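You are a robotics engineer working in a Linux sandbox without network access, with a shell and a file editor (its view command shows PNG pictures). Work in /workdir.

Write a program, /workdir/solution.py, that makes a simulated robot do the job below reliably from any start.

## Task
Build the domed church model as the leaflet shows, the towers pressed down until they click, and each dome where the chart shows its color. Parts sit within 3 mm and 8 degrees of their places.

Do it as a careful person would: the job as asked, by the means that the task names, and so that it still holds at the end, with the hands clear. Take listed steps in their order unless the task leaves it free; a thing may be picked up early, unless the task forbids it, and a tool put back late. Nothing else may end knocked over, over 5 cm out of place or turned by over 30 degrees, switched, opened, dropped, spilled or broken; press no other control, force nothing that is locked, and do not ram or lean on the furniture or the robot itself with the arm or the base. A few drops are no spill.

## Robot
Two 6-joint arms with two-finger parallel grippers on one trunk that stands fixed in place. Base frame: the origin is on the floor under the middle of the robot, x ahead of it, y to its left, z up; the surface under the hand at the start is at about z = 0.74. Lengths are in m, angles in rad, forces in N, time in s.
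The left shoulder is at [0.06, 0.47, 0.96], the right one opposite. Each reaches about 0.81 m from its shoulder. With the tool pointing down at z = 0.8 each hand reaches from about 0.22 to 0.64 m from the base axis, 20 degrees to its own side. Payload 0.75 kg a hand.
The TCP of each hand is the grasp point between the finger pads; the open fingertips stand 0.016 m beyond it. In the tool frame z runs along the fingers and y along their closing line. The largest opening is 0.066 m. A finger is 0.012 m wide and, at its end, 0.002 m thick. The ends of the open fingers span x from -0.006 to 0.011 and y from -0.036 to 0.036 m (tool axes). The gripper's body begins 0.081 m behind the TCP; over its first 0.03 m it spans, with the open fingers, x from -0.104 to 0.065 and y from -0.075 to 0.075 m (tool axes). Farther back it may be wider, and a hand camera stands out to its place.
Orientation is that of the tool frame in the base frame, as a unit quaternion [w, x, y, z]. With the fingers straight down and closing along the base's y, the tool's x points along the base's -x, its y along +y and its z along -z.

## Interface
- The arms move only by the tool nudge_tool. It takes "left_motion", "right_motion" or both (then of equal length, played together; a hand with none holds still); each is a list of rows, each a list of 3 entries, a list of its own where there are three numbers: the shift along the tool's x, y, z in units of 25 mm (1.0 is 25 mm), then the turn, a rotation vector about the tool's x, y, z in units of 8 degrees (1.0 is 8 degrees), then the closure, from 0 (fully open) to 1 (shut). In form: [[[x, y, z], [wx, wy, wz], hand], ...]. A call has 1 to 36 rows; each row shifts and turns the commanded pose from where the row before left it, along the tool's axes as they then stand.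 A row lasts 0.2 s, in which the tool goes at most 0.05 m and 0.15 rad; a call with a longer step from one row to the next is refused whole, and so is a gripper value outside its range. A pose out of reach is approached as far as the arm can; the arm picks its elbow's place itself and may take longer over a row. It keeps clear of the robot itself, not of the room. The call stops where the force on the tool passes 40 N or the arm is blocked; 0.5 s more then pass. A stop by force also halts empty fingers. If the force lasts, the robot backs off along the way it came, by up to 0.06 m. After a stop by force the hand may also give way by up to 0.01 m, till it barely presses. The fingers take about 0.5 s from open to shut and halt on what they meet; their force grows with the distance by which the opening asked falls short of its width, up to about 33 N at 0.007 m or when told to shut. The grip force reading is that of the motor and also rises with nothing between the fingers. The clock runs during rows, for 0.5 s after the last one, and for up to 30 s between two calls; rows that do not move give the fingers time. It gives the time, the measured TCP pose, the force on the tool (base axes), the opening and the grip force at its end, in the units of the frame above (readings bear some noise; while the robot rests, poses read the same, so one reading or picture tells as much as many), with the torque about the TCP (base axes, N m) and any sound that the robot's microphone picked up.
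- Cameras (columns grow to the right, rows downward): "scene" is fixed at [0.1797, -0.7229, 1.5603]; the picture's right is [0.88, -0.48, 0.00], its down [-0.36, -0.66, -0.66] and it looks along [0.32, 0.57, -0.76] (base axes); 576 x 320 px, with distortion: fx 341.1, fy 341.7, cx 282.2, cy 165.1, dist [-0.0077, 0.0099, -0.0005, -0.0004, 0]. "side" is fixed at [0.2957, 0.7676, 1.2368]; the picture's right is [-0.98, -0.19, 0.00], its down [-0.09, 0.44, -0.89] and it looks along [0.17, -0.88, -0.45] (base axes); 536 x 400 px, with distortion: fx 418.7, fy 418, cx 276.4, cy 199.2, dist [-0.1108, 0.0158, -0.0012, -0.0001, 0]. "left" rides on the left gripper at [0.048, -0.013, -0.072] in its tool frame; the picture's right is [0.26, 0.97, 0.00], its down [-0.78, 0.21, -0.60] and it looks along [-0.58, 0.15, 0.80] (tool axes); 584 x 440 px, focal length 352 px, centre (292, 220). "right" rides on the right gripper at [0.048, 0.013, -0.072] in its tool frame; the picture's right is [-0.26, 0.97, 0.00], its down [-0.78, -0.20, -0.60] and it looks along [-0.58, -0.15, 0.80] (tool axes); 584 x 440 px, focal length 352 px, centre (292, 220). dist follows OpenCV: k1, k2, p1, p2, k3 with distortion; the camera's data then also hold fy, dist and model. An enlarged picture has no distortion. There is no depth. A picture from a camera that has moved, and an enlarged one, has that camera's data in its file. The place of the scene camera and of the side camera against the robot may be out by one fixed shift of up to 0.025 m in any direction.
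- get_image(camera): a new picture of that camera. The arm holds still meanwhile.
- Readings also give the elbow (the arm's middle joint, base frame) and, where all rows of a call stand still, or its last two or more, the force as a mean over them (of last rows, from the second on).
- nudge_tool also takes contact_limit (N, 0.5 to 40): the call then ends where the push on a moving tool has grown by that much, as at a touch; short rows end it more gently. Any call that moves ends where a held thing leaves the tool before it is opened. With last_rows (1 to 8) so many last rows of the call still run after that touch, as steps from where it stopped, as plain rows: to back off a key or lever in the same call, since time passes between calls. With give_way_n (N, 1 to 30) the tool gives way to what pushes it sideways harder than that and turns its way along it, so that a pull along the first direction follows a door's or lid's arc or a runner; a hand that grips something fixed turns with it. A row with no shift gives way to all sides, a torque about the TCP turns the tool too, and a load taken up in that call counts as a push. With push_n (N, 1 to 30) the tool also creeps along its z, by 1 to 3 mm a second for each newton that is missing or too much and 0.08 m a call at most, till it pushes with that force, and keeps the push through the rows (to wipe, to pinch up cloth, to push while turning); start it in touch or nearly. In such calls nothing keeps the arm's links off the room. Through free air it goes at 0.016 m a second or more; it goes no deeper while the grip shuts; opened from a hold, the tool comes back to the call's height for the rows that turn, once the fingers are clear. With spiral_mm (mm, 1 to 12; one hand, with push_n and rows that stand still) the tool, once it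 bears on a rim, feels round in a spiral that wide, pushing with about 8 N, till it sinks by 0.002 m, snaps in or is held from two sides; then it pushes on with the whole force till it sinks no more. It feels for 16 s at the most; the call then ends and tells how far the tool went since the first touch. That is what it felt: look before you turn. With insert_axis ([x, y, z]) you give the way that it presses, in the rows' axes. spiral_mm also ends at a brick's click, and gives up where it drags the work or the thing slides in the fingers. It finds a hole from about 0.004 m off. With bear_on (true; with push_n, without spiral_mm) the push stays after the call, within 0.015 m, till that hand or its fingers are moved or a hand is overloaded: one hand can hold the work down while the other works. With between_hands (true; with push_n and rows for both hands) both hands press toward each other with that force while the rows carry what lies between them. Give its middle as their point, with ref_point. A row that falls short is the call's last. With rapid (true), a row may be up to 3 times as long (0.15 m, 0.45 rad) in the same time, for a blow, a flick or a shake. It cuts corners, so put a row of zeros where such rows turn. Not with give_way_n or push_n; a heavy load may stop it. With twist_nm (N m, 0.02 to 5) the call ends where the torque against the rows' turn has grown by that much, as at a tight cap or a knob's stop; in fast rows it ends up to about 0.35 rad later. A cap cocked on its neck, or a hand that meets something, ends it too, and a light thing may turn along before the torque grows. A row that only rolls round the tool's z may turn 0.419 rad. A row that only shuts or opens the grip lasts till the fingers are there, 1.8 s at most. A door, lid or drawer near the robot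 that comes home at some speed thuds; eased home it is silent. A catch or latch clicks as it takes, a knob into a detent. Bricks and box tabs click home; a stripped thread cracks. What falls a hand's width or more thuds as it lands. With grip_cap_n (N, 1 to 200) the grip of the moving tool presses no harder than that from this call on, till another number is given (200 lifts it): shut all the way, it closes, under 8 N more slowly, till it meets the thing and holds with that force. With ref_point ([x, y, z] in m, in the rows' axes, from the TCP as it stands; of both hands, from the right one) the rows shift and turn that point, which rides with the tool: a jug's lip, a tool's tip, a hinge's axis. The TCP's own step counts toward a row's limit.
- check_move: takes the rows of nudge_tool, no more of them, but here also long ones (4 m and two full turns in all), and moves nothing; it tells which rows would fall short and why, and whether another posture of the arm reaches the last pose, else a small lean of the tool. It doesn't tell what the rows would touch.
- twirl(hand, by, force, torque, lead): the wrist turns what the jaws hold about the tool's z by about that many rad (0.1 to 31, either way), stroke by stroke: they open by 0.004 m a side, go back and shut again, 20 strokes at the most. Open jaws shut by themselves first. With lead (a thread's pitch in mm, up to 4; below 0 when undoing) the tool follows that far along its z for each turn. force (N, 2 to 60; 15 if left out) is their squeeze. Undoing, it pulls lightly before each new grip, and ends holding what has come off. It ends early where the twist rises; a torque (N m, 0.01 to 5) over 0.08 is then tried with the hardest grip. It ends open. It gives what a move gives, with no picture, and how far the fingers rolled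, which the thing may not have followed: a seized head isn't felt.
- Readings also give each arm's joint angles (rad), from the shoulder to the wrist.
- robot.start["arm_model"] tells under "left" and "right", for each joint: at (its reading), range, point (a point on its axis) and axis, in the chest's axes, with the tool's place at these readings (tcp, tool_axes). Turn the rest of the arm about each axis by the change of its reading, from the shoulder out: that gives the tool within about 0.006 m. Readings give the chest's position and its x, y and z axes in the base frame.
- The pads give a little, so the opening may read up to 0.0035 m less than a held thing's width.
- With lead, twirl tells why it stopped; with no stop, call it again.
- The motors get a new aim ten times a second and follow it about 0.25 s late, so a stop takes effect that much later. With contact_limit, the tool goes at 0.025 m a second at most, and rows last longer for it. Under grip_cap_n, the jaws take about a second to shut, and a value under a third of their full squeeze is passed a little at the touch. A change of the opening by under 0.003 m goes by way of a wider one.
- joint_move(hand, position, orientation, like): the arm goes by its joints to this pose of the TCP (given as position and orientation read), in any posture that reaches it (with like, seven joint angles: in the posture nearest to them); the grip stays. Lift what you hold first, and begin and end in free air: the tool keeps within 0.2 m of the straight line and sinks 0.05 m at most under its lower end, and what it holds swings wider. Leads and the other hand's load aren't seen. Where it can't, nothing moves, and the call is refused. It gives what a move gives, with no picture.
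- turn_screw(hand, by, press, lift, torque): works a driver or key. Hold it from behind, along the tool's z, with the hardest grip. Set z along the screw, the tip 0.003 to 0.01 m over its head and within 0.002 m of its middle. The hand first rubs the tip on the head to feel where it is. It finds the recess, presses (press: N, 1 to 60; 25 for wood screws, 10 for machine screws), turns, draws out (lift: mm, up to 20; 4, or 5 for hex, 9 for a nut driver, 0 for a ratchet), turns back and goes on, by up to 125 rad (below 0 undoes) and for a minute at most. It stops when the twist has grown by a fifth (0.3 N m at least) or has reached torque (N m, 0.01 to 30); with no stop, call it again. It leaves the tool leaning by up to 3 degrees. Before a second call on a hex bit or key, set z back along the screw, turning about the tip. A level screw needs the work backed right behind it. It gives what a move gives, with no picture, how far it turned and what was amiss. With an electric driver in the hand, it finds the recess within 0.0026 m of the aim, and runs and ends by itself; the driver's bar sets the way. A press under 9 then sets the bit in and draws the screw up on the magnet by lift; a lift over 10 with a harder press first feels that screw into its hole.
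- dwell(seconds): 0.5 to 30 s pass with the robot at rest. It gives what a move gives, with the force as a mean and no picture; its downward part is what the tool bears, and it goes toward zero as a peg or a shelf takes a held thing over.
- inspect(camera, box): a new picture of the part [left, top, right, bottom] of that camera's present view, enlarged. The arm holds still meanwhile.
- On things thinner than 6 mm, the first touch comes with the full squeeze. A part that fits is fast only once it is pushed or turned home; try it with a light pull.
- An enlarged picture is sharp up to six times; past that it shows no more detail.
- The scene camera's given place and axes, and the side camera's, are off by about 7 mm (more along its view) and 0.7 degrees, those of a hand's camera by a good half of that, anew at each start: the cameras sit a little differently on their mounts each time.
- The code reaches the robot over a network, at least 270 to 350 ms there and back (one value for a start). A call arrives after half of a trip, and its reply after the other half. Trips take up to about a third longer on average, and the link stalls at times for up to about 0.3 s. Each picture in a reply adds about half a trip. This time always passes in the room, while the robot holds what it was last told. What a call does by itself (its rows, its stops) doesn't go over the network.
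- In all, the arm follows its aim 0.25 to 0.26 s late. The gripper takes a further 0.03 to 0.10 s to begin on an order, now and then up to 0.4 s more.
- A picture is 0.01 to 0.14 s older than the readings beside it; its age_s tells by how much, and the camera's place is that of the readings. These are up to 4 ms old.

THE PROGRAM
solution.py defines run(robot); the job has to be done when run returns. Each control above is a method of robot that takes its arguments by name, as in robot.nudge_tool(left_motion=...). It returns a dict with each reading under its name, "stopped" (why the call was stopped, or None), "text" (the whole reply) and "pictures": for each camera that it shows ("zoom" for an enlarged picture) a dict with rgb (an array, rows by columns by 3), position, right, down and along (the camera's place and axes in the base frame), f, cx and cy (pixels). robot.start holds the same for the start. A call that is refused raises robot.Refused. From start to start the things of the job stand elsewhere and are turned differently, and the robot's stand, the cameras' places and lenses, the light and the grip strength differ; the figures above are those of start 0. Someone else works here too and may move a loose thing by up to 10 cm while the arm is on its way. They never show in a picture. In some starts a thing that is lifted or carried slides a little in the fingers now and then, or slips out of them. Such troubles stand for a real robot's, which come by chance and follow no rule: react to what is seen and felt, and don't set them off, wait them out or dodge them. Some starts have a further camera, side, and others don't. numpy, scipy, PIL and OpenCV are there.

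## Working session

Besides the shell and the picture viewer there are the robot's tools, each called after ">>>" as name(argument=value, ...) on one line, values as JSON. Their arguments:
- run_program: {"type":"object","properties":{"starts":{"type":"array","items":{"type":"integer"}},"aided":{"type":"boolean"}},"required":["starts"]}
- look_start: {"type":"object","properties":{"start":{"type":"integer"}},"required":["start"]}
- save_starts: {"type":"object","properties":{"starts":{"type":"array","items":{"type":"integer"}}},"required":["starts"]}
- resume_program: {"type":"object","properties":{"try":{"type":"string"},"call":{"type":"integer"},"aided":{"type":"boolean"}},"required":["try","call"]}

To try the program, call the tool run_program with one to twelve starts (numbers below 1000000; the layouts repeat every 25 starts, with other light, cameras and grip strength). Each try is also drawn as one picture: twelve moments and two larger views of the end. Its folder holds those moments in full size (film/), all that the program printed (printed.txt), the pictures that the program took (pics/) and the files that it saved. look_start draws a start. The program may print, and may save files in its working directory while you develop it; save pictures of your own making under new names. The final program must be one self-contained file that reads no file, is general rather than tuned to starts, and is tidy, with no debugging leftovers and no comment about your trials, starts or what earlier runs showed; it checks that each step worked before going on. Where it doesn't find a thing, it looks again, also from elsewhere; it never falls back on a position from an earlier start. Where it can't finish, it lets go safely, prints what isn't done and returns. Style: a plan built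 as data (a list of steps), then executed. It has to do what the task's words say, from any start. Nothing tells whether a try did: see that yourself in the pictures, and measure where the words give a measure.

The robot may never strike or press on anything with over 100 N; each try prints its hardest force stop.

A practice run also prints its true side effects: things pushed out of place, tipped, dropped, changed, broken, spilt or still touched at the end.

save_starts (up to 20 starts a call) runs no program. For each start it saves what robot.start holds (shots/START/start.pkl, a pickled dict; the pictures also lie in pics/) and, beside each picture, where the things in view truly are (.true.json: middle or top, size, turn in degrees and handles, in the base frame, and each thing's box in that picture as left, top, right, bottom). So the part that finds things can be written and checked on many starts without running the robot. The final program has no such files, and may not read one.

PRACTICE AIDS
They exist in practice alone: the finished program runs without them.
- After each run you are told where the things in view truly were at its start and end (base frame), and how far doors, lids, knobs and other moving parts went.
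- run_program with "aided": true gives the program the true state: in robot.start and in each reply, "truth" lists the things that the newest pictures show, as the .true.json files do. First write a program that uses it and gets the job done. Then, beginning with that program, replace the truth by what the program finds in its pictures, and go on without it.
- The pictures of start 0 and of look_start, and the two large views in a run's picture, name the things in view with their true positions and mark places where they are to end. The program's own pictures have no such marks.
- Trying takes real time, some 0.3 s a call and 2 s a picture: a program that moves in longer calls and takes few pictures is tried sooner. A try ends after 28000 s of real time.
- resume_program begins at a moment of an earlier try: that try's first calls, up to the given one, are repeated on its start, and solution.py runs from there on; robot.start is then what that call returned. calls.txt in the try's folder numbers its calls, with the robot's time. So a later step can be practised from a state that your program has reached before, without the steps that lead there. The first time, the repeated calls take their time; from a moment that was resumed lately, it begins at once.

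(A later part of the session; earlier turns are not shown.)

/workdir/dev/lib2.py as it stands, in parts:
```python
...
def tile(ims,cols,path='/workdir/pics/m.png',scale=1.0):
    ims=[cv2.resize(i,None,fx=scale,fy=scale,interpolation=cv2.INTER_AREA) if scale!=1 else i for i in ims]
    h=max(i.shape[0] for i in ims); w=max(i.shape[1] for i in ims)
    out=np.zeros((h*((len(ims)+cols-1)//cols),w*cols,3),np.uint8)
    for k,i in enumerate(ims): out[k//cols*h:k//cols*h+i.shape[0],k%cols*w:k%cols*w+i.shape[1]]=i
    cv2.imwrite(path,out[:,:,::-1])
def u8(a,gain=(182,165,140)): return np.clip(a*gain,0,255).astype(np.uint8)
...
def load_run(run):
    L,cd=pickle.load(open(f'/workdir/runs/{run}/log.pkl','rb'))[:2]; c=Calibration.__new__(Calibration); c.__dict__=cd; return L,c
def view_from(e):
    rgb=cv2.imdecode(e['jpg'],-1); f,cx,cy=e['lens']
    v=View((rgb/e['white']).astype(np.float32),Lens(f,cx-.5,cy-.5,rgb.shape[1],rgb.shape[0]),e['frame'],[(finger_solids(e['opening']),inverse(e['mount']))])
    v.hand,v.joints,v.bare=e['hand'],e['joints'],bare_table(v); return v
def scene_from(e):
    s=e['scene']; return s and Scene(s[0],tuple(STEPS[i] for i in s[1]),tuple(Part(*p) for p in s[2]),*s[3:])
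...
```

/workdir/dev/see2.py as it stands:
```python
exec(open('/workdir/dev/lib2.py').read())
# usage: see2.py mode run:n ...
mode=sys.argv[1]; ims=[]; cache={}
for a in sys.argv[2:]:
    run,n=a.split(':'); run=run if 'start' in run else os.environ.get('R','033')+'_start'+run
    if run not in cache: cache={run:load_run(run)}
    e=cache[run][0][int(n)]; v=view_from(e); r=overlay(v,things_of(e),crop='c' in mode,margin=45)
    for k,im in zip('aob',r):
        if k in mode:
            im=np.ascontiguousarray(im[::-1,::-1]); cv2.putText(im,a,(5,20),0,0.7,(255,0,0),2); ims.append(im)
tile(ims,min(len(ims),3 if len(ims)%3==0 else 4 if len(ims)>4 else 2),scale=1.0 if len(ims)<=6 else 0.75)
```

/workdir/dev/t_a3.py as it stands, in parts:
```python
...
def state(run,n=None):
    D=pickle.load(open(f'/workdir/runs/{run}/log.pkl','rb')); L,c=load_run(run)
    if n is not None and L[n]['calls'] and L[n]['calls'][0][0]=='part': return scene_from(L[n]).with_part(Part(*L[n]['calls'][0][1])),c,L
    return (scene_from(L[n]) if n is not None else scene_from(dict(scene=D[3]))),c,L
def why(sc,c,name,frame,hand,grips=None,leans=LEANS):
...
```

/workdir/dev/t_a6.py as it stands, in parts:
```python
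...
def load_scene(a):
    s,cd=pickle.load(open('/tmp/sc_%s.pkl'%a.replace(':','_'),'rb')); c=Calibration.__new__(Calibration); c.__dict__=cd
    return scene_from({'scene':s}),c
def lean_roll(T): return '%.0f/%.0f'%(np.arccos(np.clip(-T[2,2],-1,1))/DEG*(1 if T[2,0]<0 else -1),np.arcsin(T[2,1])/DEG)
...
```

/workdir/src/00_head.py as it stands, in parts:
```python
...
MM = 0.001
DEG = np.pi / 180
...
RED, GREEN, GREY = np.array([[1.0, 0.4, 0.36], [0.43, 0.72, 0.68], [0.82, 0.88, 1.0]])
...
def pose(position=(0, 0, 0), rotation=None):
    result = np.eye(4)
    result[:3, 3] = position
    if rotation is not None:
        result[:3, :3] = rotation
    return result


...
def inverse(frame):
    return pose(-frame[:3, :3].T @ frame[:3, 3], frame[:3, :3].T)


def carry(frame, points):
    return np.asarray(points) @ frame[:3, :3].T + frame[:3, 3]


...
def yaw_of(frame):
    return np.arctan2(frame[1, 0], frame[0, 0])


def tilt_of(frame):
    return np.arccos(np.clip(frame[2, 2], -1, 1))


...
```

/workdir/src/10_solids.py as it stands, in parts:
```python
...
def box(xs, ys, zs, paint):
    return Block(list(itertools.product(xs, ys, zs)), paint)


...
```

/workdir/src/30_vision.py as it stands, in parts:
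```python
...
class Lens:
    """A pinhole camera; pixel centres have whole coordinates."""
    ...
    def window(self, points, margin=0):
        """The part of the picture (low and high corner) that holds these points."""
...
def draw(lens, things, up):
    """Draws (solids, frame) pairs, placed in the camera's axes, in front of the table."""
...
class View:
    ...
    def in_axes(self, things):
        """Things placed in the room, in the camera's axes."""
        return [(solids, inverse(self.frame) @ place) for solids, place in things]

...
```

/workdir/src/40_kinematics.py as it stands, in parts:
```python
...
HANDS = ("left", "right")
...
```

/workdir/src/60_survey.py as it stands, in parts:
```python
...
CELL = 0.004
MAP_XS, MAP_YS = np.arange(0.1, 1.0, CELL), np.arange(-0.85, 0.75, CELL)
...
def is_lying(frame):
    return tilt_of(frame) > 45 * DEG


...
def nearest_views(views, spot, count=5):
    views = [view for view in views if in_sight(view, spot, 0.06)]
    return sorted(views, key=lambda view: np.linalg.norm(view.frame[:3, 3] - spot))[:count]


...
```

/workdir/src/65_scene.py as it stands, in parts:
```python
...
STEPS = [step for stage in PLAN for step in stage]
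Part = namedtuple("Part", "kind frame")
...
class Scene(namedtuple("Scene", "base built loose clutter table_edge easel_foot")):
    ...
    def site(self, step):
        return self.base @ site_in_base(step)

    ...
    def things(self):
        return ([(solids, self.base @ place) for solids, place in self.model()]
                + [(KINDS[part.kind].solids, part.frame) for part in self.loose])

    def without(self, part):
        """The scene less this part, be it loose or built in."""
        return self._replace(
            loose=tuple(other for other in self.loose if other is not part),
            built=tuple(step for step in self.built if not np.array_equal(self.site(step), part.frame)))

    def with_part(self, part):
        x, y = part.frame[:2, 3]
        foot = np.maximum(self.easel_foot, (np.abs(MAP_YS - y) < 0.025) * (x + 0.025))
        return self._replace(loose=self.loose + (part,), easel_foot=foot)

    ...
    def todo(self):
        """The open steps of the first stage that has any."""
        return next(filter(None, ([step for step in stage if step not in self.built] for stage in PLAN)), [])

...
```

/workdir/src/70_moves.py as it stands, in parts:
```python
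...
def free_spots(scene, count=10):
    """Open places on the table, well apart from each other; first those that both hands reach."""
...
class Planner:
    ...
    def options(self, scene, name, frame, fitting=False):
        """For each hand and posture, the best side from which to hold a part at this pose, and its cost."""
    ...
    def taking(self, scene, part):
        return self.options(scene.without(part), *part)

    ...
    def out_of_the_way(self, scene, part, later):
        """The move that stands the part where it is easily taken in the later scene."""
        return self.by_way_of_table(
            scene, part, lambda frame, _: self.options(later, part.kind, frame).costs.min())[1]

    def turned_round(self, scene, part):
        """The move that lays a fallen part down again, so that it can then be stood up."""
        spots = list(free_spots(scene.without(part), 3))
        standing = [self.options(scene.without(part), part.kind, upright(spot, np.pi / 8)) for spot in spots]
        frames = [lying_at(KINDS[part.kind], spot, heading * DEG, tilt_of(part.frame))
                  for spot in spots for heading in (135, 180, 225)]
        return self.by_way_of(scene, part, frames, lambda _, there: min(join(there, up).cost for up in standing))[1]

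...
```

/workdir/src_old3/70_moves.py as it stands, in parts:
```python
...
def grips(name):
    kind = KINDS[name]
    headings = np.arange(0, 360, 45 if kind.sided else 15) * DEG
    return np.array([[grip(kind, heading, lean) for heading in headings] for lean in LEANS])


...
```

View /workdir/pics/m.png

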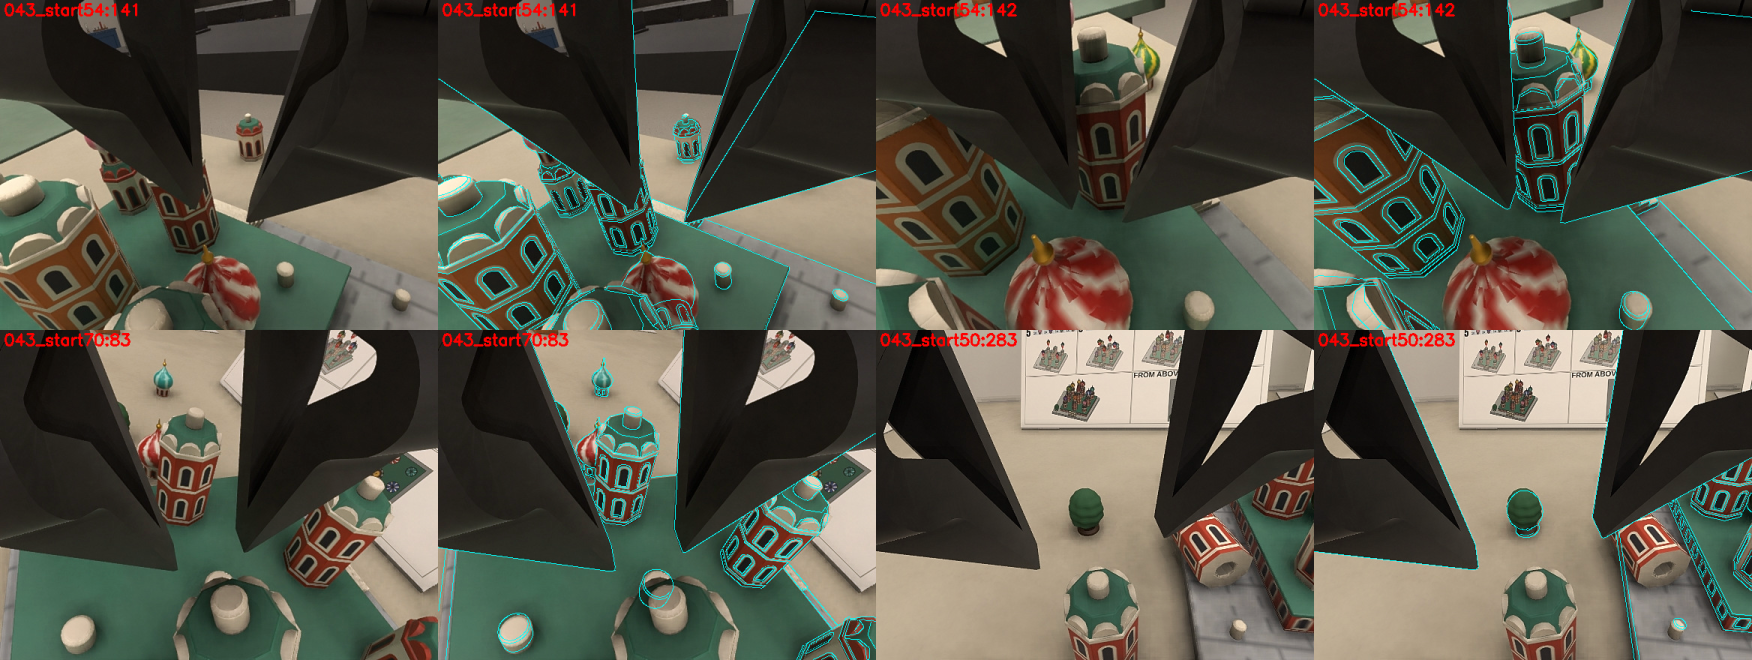

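```bash
cd /workdir; cat > dev/t_v1.py <<'E'
exec(open('/workdir/dev/lib2.py').read())
# nearest survey views round a point: run:n:x:y:z
ims=[]
for a in sys.argv[1:]:
    run,n,*p=a.split(':'); n=int(n); p=np.array(p,float)*MM; L,c=load_run(run); V=[view_from(e) for e in L[n-15:n+1]]; sc=scene_from(L[n+1]) if n+1<len(L) else scene_from(L[n])
    if n+1<len(L) and L[n+1]['calls'] and L[n+1]['calls'][0][0]=='part': sc=sc.with_part(Part(*L[n+1]['calls'][0][1]))
    for v in nearest_views(V,p,5):
        marker=([box((-30,30),(-30,30),(0,50),GREY)],inverse(v.frame)@pose(p))
        lo,hi=v.lens.window(carry(marker[1],marker[0][0].corners*MM),5); cc=(lo+hi)/2; k=300/max(hi-lo)
        M=np.array([[k,0,150-k*cc[0]],[0,k,150-k*cc[1]]]); im=u8(cv2.warpAffine(v.colour,M,(300,300),flags=cv2.INTER_CUBIC))
        Ln=Lens(v.lens.f*k,*(M@np.r_[v.lens.centre,1]),300,300); d=draw(Ln,v.in_axes(sc.things()),v.frame[2,:3])
        e=cv2.Canny(np.uint8((d.owner+1)*53%256),5,10)>0; im[e]=(0,255,255); ims.append(np.ascontiguousarray(im[::-1,::-1]))
    while len(ims)%5: ims.append(np.zeros((300,300,3),np.uint8))
tile(ims,5)
E
python dev/t_v1.py 043_start70:82:564:-120:774 043_start50:63:400:30:754 043_start54:134:491:65:774 043_start71:143:508:-123:774;  sed -n '/^3[4-9][0-9][0-9] \|^4[01][0-9][0-9] /p' runs/043_start50/trace.txt | grep -v "site\|press" | cut -c1-150 | head -70
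```

```text
3405   #237 part (-0.8 -0.5 0.7|0.0 -0.1 -0.2) s0.64 u0.03
3411   #238 part (-0.3 -0.3 0.3|-0.1 0.3 -0.0) s0.44 u0.13
3422     descend n9 land r-0.4 t0.1 | end r-0.4 t0.1 z-0.3 | free 1.4 F1.1 pop pop
3425     w8.6
3428     HEARD pop
3428 SET DOWN [430. 110.] 
3443   #239 load [-0.9 -0.1 -0.2] tilt [-0.   0.4  0. ] s0.44 w8.6 h74
3451     RE-AIM (3.9 -23.7 -57.5|-5.3 4.1 -1.7)
3453     RE-AIM (2.5 -15.5 -36.3|-3.7 2.7 -1.6)
3453 TROUBLE stopped in row 8 (right hand): the force on the tool passed its limit at 42 N (the reading #239 scores [0.44] u [0.12999999523162842] too
3456 SET DOWN [430. 110.] 
3462   #240 load [ 1.2  1.5 -3.9] tilt [-0.3 18.8  0.1] s0.21 w9.0 h73
3509     descend n13 land r-1.0 t-1.4 | end r-1.0 t-1.4 z2.7 | free 1.7 F5.7 pop pop
3637 STOCK #256 base [459. -96.] -90 4 built 15 loose [('green dome', [447.0, -74.0, 789.0], 172)] missing [] 7 clutter GONE tree:1.10/5 shor:0.46/5 t
3637 PICK short tower  [338. 240.] left  lean 40/0 (40/0) cost 2.9
3672   #257 part (0.3 0.5 1.7|-0.2 -0.4 1.1) s0.49 u0.21
3683   #258 part (0.2 -0.7 -0.6|-0.6 -0.2 -0.3) s0.35 u0.27
3692     descend n8 land r0.3 t-0.3 | end r0.3 t-0.3 z1.5 | free 1.8 F0.7 pop pop
3696     w27.6
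3699 MOUNT short tower [537. -44. 774.]
3718     w27.6
3718   #259 load [ 0.2 -0.2 -0.3] tilt [-0.1 -1.5  0.1] s0.33 w27.6 h27
3728   #260 load [ 0. -0.  0.] tilt [-0.   0.1  0. ] s0.34 w27.6 h27
3748     descend n16 land r-1.2 t0.5 | end r1.4 t-0.2 z-11.5 | free 0.7 F5.6 snap
3750   #261 mounted s0.32 u0.28 [0.3 0.1 0.4] tilt 1.6
3753 PICK short tower  [538. -45.] left  lean 40/0 (40/0) cost 1.7
3769   #262 part (0.4 -0.0 1.5|-0.7 -0.3 0.4) s0.56 u0.10
3778   #263 part (-0.1 0.1 0.2|-0.5 -0.2 -0.4) s0.38 u0.21
3786     descend n7 land r-1.5 t-0.4 | end r-1.5 t-0.4 z-1.7 | free 2.3 F1.4 snap
3790     w27.3
3792     HEARD pop
3792 SET DOWN [370. 200.] 
3811   #264 load [ 0.5 -0.1 -0.4] tilt [-0.3 -1.6  0.3] s0.32 w27.3 h24
3835     descend n14 land r1.7 t-0.4 | end r1.7 t-0.4 z1.7 | free 1.4 F5.2 snap pop
3843 PICK short tower  [371. 198.] left  lean 40/0 (40/0) cost 2.9
3858   #265 part (-0.3 1.7 1.6|-0.1 -0.4 0.6) s0.48 u0.21
3868   #266 part (0.2 -0.9 -0.4|-0.7 -0.1 -0.8) s0.35 u0.23
3876     descend n7 land r-1.5 t-1.2 | end r-1.5 t-1.2 z1.5 | free 2.0 F0.8 snap pop
3882   #267 part (0.5 -0.2 0.2|-0.5 -0.4 0.1) s0.35 u0.25
3891     descend n8 land r-0.4 t-0.3 | end r-0.4 t-0.3 z1.7 | free 2.1 F1.9 snap pop
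3894     w27.6
3898 MOUNT short tower [538. -45. 774.]
3914     w27.6
3914   #268 load [ 0.3 -0.1 -0.4] tilt [ 0.1 -1.2 -0. ] s0.34 w27.6 h28
3924   #269 load [-0.  0.  0.] tilt [ 0.   0.1 -0. ] s0.33 w27.6 h28
3942     descend n15 land r-0.9 t-0.2 | end r1.3 t-0.0 z-11.4 | free 1.3 F5.0 snap
3944   #270 mounted s0.32 u0.27 [0.2 0.1 0.5] tilt 2.0
3947 PICK short tower  [450. 168.] left  lean 15/0 (15/0) cost 1.0
3964   #271 part (-2.1 0.4 0.9|-0.2 -0.2 0.1) s0.43 u0.30
3970   #272 part (-0.1 -0.5 -0.3|-0.4 -0.1 -0.6) s0.28 u0.46
3978     descend n7 land r0.4 t0.5 | end r0.4 t0.5 z2.0 | free 2.3 F1.0 snap
3982     w27.3
3984 MOUNT short tower [398. -45. 774.]
3996     w27.3
3996   #273 load [-0.4 -0.2 -0.4] tilt [-0.1 -0.3  0. ] s0.27 w27.3 h28
4001   #274 load [-0.   0.   0.1] tilt [-0.1 -0.1  0. ] s0.25 w27.3 h28
4017     descend n13 land r-2.1 t0.3 | end r1.1 t0.1 z-1.1 | free 0.6 F5.3
4024   #275 load [ 0.  -0.  -0.1] tilt [-0. -0.  0.] s0.25 w27.3 h27
4045     descend n17 land r-0.1 t0.7 | end r0.4 t0.0 z-10.8 | free 1.3 F9.2 snap
4047   #276 mounted s0.27 u0.26 [-0.5 -0.1  0.9] tilt 0.8
4050 PICK tall tower  [429. 111.] left  lean 25/0 (25/0) cost 2.9
4071   #277 part (5.9 4.0 0.9|-0.2 0.3 -8.2) s0.56 u0.15
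4077   #278 part (0.0 -0.1 0.3|-0.1 0.3 0.2) s0.45 u0.16
4086     descend n8 land r-2.3 t-0.3 | end r-2.3 t-0.3 z1.9 | free 1.7 F1.0 snap
4091   #279 part (-0.1 -0.1 -0.1|0.0 0.1 -0.1) s0.44 u0.16
4099     descend n7 land r-1.4 t0.8 | end r-1.4 t0.8 z1.4 | free 1.7 F1.3 snap
4102     w33.2
4105 MOUNT tall tower [468. -45. 774.]
4118     w33.2
4118   #280 load [-0.1 -0.1 -0.3] tilt [-0.1 -0.   0. ] s0.36 w33.2 h45
```

View /workdir/pics/m.png

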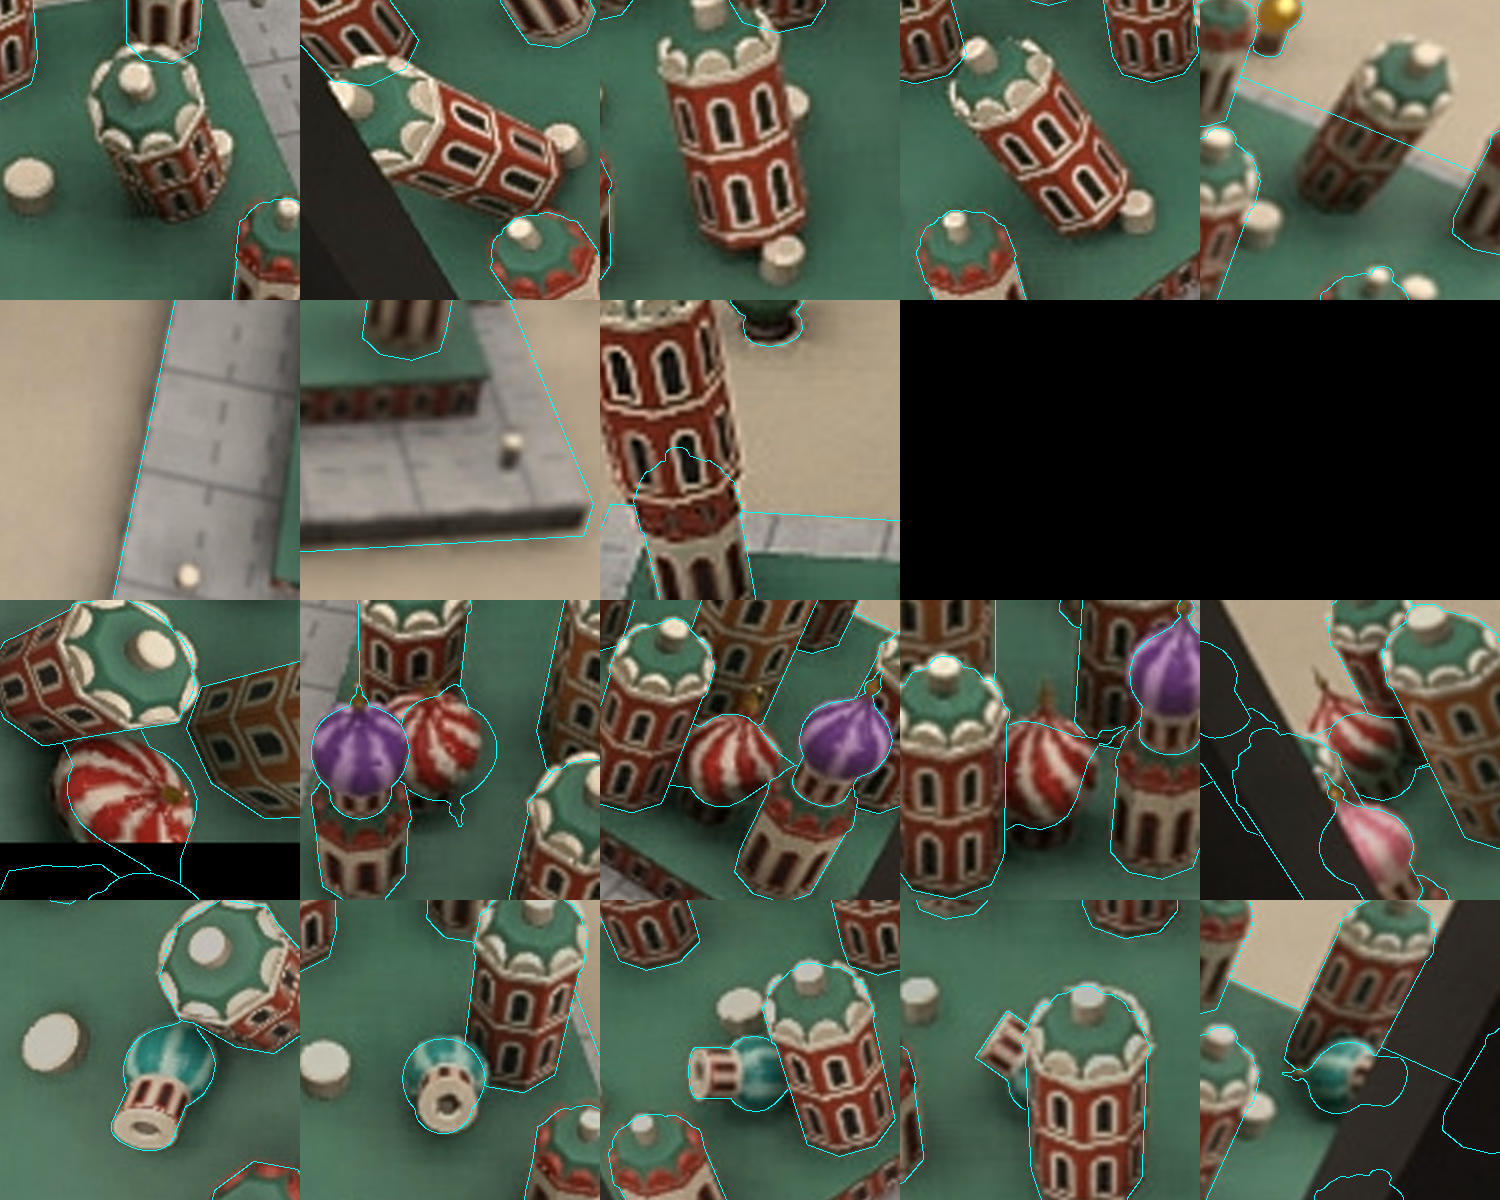

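```bash
cd /workdir; for f in runs/03[6-9]*/trace.txt runs/04[03]*/trace.txt; do r=$(basename $(dirname $f)); n=$(grep -c "held thing left" $f); m=$(grep -c "not held as" $f); echo -n "$r:$n/$m "; done; echo; for f in runs/03[6-9]*/trace.txt runs/04[03]*/trace.txt; do r=$(basename $(dirname $f)); awk -v r=$r '/PICK/{p=$0;t0=$1} /MOUNT|SET DOWN/{ph=$2" "$3" "$4} /PICK/{ph="pick"} /held thing left|not held as/{s=$0; sub(/.*tool \[/,"[",s); split(p,a," "); print r, a[3],a[4], ph, "dt",$1-t0, s; want=1} /STOCK/{if(want){s=$0; sub(/.*loose/,"",s); print "      ->",substr(s,1,110); want=0}}' $f; done
```

```text
036_start10:0/0 036_start13:0/0 036_start20:0/0 036_start24:0/0 036_start9:0/0 037_start0:2/0 037_start10:0/0 037_start12:0/0 037_start13:0/0 037_start18:0/0 037_start20:0/0 037_start21:0/0 037_start24:0/0 037_start4:0/0 037_start9:0/0 038_start12:0/0 038_start20:0/0 038_start9:0/0 039_start1:0/0 039_start11:0/2 039_start14:0/0 039_start15:6/0 039_start2:0/0 039_start3:2/0 039_start5:0/0 039_start6:0/0 039_start7:0/0 039_start8:0/0 040_start34:0/0 040_start37:4/2 040_start41:0/0 040_start42:0/0 040_start43:0/2 040_start44:0/0 040_start45:0/0 040_start47:0/0 040_start48:0/0 040_start49:2/0 043_start49:2/0 043_start50:8/4 043_start54:0/2 043_start60:4/4 043_start62:0/0 043_start63:0/0 043_start70:0/0 043_start71:2/0 
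037_start0 blue dome MOUNT blue dome dt 38 [287.  74. 909.] w0.1
037_start0 blue dome MOUNT blue dome dt -1995 Setback: stopped in row 16 (right hand): the held thing left the tool; the commanded pose is now the measured one
      ->  [] missing [] 4 clutter
039_start11 central tower pick dt 48 [296.  11. 846.] w13.3
039_start11 central tower pick dt -1005 Setback: the central tower is not held as it should be
      ->  [] missing [] 4 clutter
039_start15 teal dome MOUNT teal dome dt 52 [402. 413. 913.] w0.0
039_start15 teal dome MOUNT teal dome dt -1277 Setback: stopped in row 20 (left hand): the held thing left the tool; the commanded pose is now the measured one
      ->  [] missing [] 3 clutter
039_start15 teal dome MOUNT teal dome dt 62 [467. 383. 918.] w0.0
039_start15 teal dome MOUNT teal dome dt -1449 Setback: stopped in row 21 (left hand): the held thing left the tool; the commanded pose is now the measured one
      ->  [] missing [] 3 clutter
039_start15 purple dome MOUNT purple dome dt 55 [461. 234. 896.] w0.0
039_start15 purple dome MOUNT purple dome dt -2435 Setback: stopped in row 23 (left hand): the held thing left the tool; the commanded pose is now the measured one
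      ->  [] missing [] 3 clutter
039_start3 tree [467. SET DOWN [303. dt 49 [424.  60. 812.] w0.1
039_start3 tree [467. SET DOWN [303. dt -2156 Setback: stopped in row 8 (left hand): the held thing left the tool; the commanded pose is now the measured one
      ->  [] missing [] 5 clutter
040_start37 tall tower pick dt 40 [616. 358. 829.] w8.9
040_start37 tall tower pick dt -639 Setback: the tall tower is not held as it should be
040_start37 tall tower SET DOWN [300. dt 45 [616. 359. 915.] w0.0
040_start37 tall tower SET DOWN [300. dt -639 Setback: stopped in row 7 (left hand): the held thing left the tool; the commanded pose is now the measured one
      ->  [('tall tower', [583.0, 301.0, 757.0], -115)] missing [] 4 clutter GONE pink:1.04/5
040_start37 green dome MOUNT green dome dt 37 [ 432. -457.  938.] w0.0
040_start37 green dome MOUNT green dome dt -2092 Setback: stopped in row 16 (right hand): the held thing left the tool; the commanded pose is now the measured one
      ->  [] missing [] 5 clutter
040_start43 red dome pick dt 54 [299.  23. 806.] w3.7
040_start43 red dome pick dt -1781 Setback: the red dome is not held as it should be
      ->  [] missing [] 3 clutter
040_start49 short tower SET DOWN [ dt 67 [ 427. -103.  888.] w0.2
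040_start49 short tower SET DOWN [ dt -92 Setback: stopped in row 24 (left hand): the held thing left the tool; the commanded pose is now the measured one
      ->  [] missing ['short tower'] 7 clutter
043_start49 tall tower SET DOWN [311. dt 59 [364.  98. 910.] w0.4
043_start49 tall tower SET DOWN [311. dt -1002 Setback: stopped in row 29 (left hand): the held thing left the tool; the commanded pose is now the measured one
      ->  [('tall tower', [484.0, 124.0, 757.0], -38)] missing [] 4 clutter
043_start50 central tower SET DOWN [300. dt 45 [532. 227. 873.] w0.1
043_start50 central tower SET DOWN [300. dt -1073 Setback: stopped in row 1 (left hand): the held thing left the tool; the commanded pose is now the measured one
      ->  [('central tower', [572.0, 284.0, 760.0], 51)] missing [] 3 clutter shor:0.70/3
043_start50 central tower pick dt 72 [599. 327. 793.] w0.1
043_start50 central tower pick dt -1226 Setback: the central tower is not held as it should be
043_start50 central tower pick dt 73 [598. 327. 794.] w0.1
043_start50 central tower pick dt -1226 Setback: stopped in row 1 (left hand): the held thing left the tool; the commanded pose is now the measured one
      ->  [('central tower', [565.0, 284.0, 760.0], 50)] missing [] 4 clutter shor:0.71/3
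043_start50 central tower pick dt 51 [578. 303. 799.] w0.1
043_start50 central tower pick dt -1401 Setback: the central tower is not held as it should be
043_start50 central tower pick dt 51 [579. 303. 801.] w0.1
043_start50 central tower pick dt -1401 Setback: stopped in row 1 (left hand): the held thing left the tool; the commanded pose is now the measured one
      ->  [('central tower', [561.0, 280.0, 760.0], 52)] missing [] 4 clutter shor:0.66/3
043_start50 short tower MOUNT short tower dt 52 [424. 174. 890.] w0.0
043_start50 short tower MOUNT short tower dt -7208 Setback: stopped in row 27 (left hand): the held thing left the tool; the commanded pose is now the measured one
      ->  [('green dome', [447.0, -74.0, 789.0], 172), ('short tower', [415.0, 373.0, 754.0], -123)] missing [] 6 clutt
043_start54 red dome pick dt 61 [461.  63. 799.] w0.0
043_start54 red dome pick dt -4462 Setback: the red dome is not held as it should be
      ->  [] missing [] 3 clutter
043_start60 short tower MOUNT short tower dt 50 [ 570. -386.  863.] w0.0
043_start60 short tower MOUNT short tower dt -495 Setback: stopped in row 1 (right hand): the held thing left the tool; the commanded pose is now the measured one
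      ->  [('short tower', [568.0, -412.0, 754.0], 121)] missing [] 7 clutter
043_start60 tall tower SET DOWN [413. dt 36 [445.  99. 839.] w0.0
043_start60 tall tower SET DOWN [413. dt -1222 Setback: stopped in row 10 (left hand): the held thing left the tool; the commanded pose is now the measured one
      ->  [] missing [] 5 clutter
043_start60 tall tower pick dt 29 [ 627. -395.  831.] w9.0
043_start60 tall tower pick dt -1538 Setback: the tall tower is not held as it should be
      ->  [] missing [] 6 clutter
043_start60 central tower pick dt 59 [301. -10. 848.] w13.0
043_start60 central tower pick dt -2070 Setback: the central tower is not held as it should be
      ->  [] missing [] 5 clutter
043_start71 teal dome pick dt 31 [ 514. -112.  813.] w22.0
043_start71 teal dome pick dt -1908 Setback: stopped in row 2 (right hand): the held thing left the tool; the commanded pose is now the measured one
      ->  [('teal dome', [508.0, -123.0, 786.0], -17)] missing [] 4 clutter GONE teal:1.92/5
```

```bash
cd /workdir; cat > dev/t_a7.py <<'E'
import sys; args=sys.argv[1:]; sys.argv=['x']
exec(open('/workdir/dev/t_a6.py').read())
for run,n in (('043_start50',None),('043_start71',None),('043_start62',None)):
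    sc,c,L=state(run,n); P=Planner(c)
    for p in sc.loose:
        if is_lying(p.frame):
            o=P.taking(sc,p); print(run,p.kind,(p.frame[:3,3]/MM).round(),'tilt',tilt_of(p.frame)/DEG,'built',len(sc.built),'take',o.costs.min(1),'easel',sc.easel_foot[int((p.frame[1,3]-MAP_YS[0])/CELL)])
            for hi,h in enumerate(HANDS):
                for k in np.argsort(o.costs[hi])[:6]:
                    if o.costs[hi,k]<np.inf: print('    ',h,o.grips[k].width,lean_roll(o.tools[hi,k]),lean_roll(p.frame@o.tools[hi,k]),'%.1f'%o.costs[hi,k])
            print('  spots',[(s[:2]/MM).round().tolist() for s in free_spots(sc.without(p))])
            print('  up',P.out_of_the_way(sc,p,sc.without(p)) is not None,'round',P.turned_round(sc,p) is not None)
            if o.costs.min()==np.inf: print('  alone',P.options(sc._replace(built=(),loose=()),*p).costs.min(1), 'no easel',P.options(sc.without(p)._replace(easel_foot=sc.easel_foot*0+1),*p).costs.min(1))
sc,c=load_scene('syn:13'); st=STEPS[-2]; print(sc.site(st)[:3,3],sc.base[:3,3],yaw_of(sc.base)/DEG,sc.easel_foot[int((sc.site(st)[1,3]-MAP_YS[0])/CELL)],[s.kind for s in sc.todo()])
for h in HANDS: why(sc,c,'tree',sc.site(st),h)
E
python dev/t_a7.py
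```

```text
043_start50 green dome [473. -78. 803.] tilt 118.00000000000001 built 4 take [  inf 3.765] easel 0.7240000000000005
     right 36.2 95/-12 -27/-7 3.8
  spots [[540.0, 90.0], [350.0, 90.0], [300.0, 240.0], [550.0, 130.0], [300.0, 280.0], [340.0, 270.0], [340.0, 130.0], [340.0, 210.0], [330.0, 310.0], [370.0, 300.0]]
  up False round False
043_start71 teal dome [ 486. -117.  799.] tilt 118.00000000000001 built 4 take [inf 3.1] easel 0.7760000000000006
     right 28.6 95/12 -27/7 3.1
  spots [[387.0, 100.0], [347.0, -30.0], [347.0, 60.0], [507.0, 120.0], [547.0, 120.0], [307.0, 170.0], [377.0, 140.0], [517.0, 160.0], [307.0, -130.0], [397.0, -250.0]]
  up False round False
043_start62 red dome [ 643. -238.  769.] tilt 118.00000000000001 built 13 take [inf inf] easel 0.6960000000000005
  spots [[300.0, 60.0], [340.0, 60.0], [300.0, 20.0], [300.0, -40.0], [300.0, 100.0], [380.0, 70.0], [340.0, 100.0], [300.0, -130.0], [420.0, 70.0], [300.0, -80.0]]
  up False round False
  alone [inf inf] no easel [inf inf]
[0.676 0.067 0.754] [0.581 0.168 0.74 ] 91.80392590433 0.7320000000000005 ['tree', 'gold dome']
  tree left Grip(height=26, width=32, depth=13, play=2)
    lean 55 best room -0.071 gap -15.3 q [-0.72  1.26  0.64  0.98  0.6  -1.26] | max room 0.055 (gap -34.7)
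  tree right Grip(height=26, width=32, depth=13, play=2)
```

```bash
cd /workdir; sed -n '/^1226 PICK/,/^1700/p' runs/043_start50/trace.txt | grep -v STOCK | cut -c1-150 | head -30; sed -n '/^ *41[5-9][0-9] /p;/^4303 PICK/p;/^4439 PICK/p;/^4578 PICK/,+4p' runs/043_start50/trace.txt | cut -c1-150; grep -B1 -A12 "^3[0-3].. PICK tall" runs/043_start50/trace.txt | grep "PICK\|SET DOWN\|descend" | cut -c1-120; python dev/see2.py ao 043_start50:109 043_start50:110 043_start50:127 043_start50:128
```

```text
1226 PICK central tower LYING [542. 247.] left TIP lean -32/-15 (60/0) cost 4.8
1256   #108 part (0.1 -0.5 1.5|-1.7 1.3 -0.2) s0.52 u0.16
1262   #109 part (-0.1 -0.2 -0.1|0.3 -0.4 -0.1) s0.41 u0.18
1274     descend n10 land r-0.4 t0.3 | end r-0.4 t0.3 z-1.8 | free 1.4 F0.8 snap
1278   #110 part (-0.9 -0.4 -0.1|0.2 0.0 -0.3) s0.42 u0.17
1292     descend n12 land r1.1 t0.0 | end r1.1 t0.0 z0.8 | free 1.7 F1.2 snap
1296     w13.0
1298 TROUBLE the central tower is not held as it should be #110 scores [0.52, 0.41, 0.42] u [0.17000000178813934] tool [599. 327. 793.] w0.1
Setback: the central tower is not held as it should be
1299     RE-AIM (4.2 1.4 65.1|0.8 -2.0 -0.2)
1299 TROUBLE stopped in row 1 (left hand): the held thing left the tool; the commanded pose is now the  #110 scores [0.52, 0.41, 0.42] u [0.1700000017
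Setback: stopped in row 1 (left hand): the held thing left the tool; the commanded pose is now the measured one
1401 PICK central tower LYING [535. 248.] left  lean -29/0 (60/0) cost 3.1
1433   #127 part (0.4 0.3 0.4|-0.7 0.8 -0.1) s0.51 u0.13
1438   #128 part (-0.1 -0.7 1.3|-1.2 0.0 -0.0) s0.45 u0.14
1446     descend n7 land r-0.2 t0.8 | end r-0.2 t0.8 z1.4 | free 2.0 F1.4 snap
1449     w40.0
1452 TROUBLE the central tower is not held as it should be #128 scores [0.03, 0.51, 0.45] u [0.14000000059604645] tool [578. 303. 799.] w0.1
Setback: the central tower is not held as it should be
1452     RE-AIM (-0.6 -0.6 64.9|-0.8 -1.4 -0.6)
1452 TROUBLE stopped in row 1 (left hand): the held thing left the tool; the commanded pose is now the  #128 scores [0.03, 0.51, 0.45] u [0.1400000005
Setback: stopped in row 1 (left hand): the held thing left the tool; the commanded pose is now the measured one
1555 PICK central tower LYING [532. 243.] left  lean -29/0 (60/0) cost 2.5
1586   #145 part (-0.3 0.8 0.4|-0.5 0.7 -0.0) s0.55 u0.13
1591   #146 part (0.1 -0.5 1.5|-1.8 0.1 0.2) s0.47 u0.14
1598     descend n6 land r-0.9 t0.4 | end r-0.9 t0.4 z1.8 | free 1.6 F1.2 snap
1601     w40.1
1603 SET DOWN [310.  20.] 
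1622   #147 load [ 4.4 -0.2  3.7] tilt [ 0.3  2.1 -0.5] s0.32 w40.1 h67
1655     descend n23 land r2.2 t-0.1 | end r2.2 t-0.1 z3.4 | free 9.6 F9.6 snap
4184 TROUBLE the tall tower is not where it was #283 scores [0.02, 0.01, 0.01] u [0.2199999988079071] tool [346.  78. 860.] w47.8
4303 PICK tall tower  [370.  90.] right  lean 20/0 (20/0) cost 3.7
4439 PICK tall tower  [370.  90.] right  lean -20/0 (-20/0) cost 4.2
4578 PICK tall tower  [370.  90.] right  lean 30/0 (30/0) cost 4.2
4595   #334 part (-20.2 -6.4 0.5|0.1 0.1 -6.7) s0.60 u0.13
4602   #335 part (-0.4 -0.1 0.3|0.1 0.4 0.2) s0.49 u0.22
4609     descend n6 land r-1.4 t-0.0 | end r-1.4 t-0.0 z1.8 | free 1.2 F0.3 pop pop
4612     w32.9
3318     descend n7 land r0.7 t0.1 | end r0.7 t0.1 z1.6 | free 1.0 F4.8 pop pop
3324 PICK tall tower  [ 538. -115.] right  lean 20/0 (20/0) cost 0.8
3352     descend n7 land r0.0 t-0.3 | end r0.0 t-0.3 z1.0 | free 1.9 F0.9 pop pop
3357 SET DOWN [370.  90.] 
3383     descend n8 land r0.1 t-0.4 | end r0.9 t-0.5 z1.0 | free 1.1 F5.9 pop pop
3389 PICK tall tower  [ 467. -184.] right TIP lean 35/0 (35/0) cost 3.2
3422     descend n9 land r-0.4 t0.1 | end r-0.4 t0.1 z-0.3 | free 1.4 F1.1 pop pop
3428 SET DOWN [430. 110.] 
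3456 SET DOWN [430. 110.] 
```

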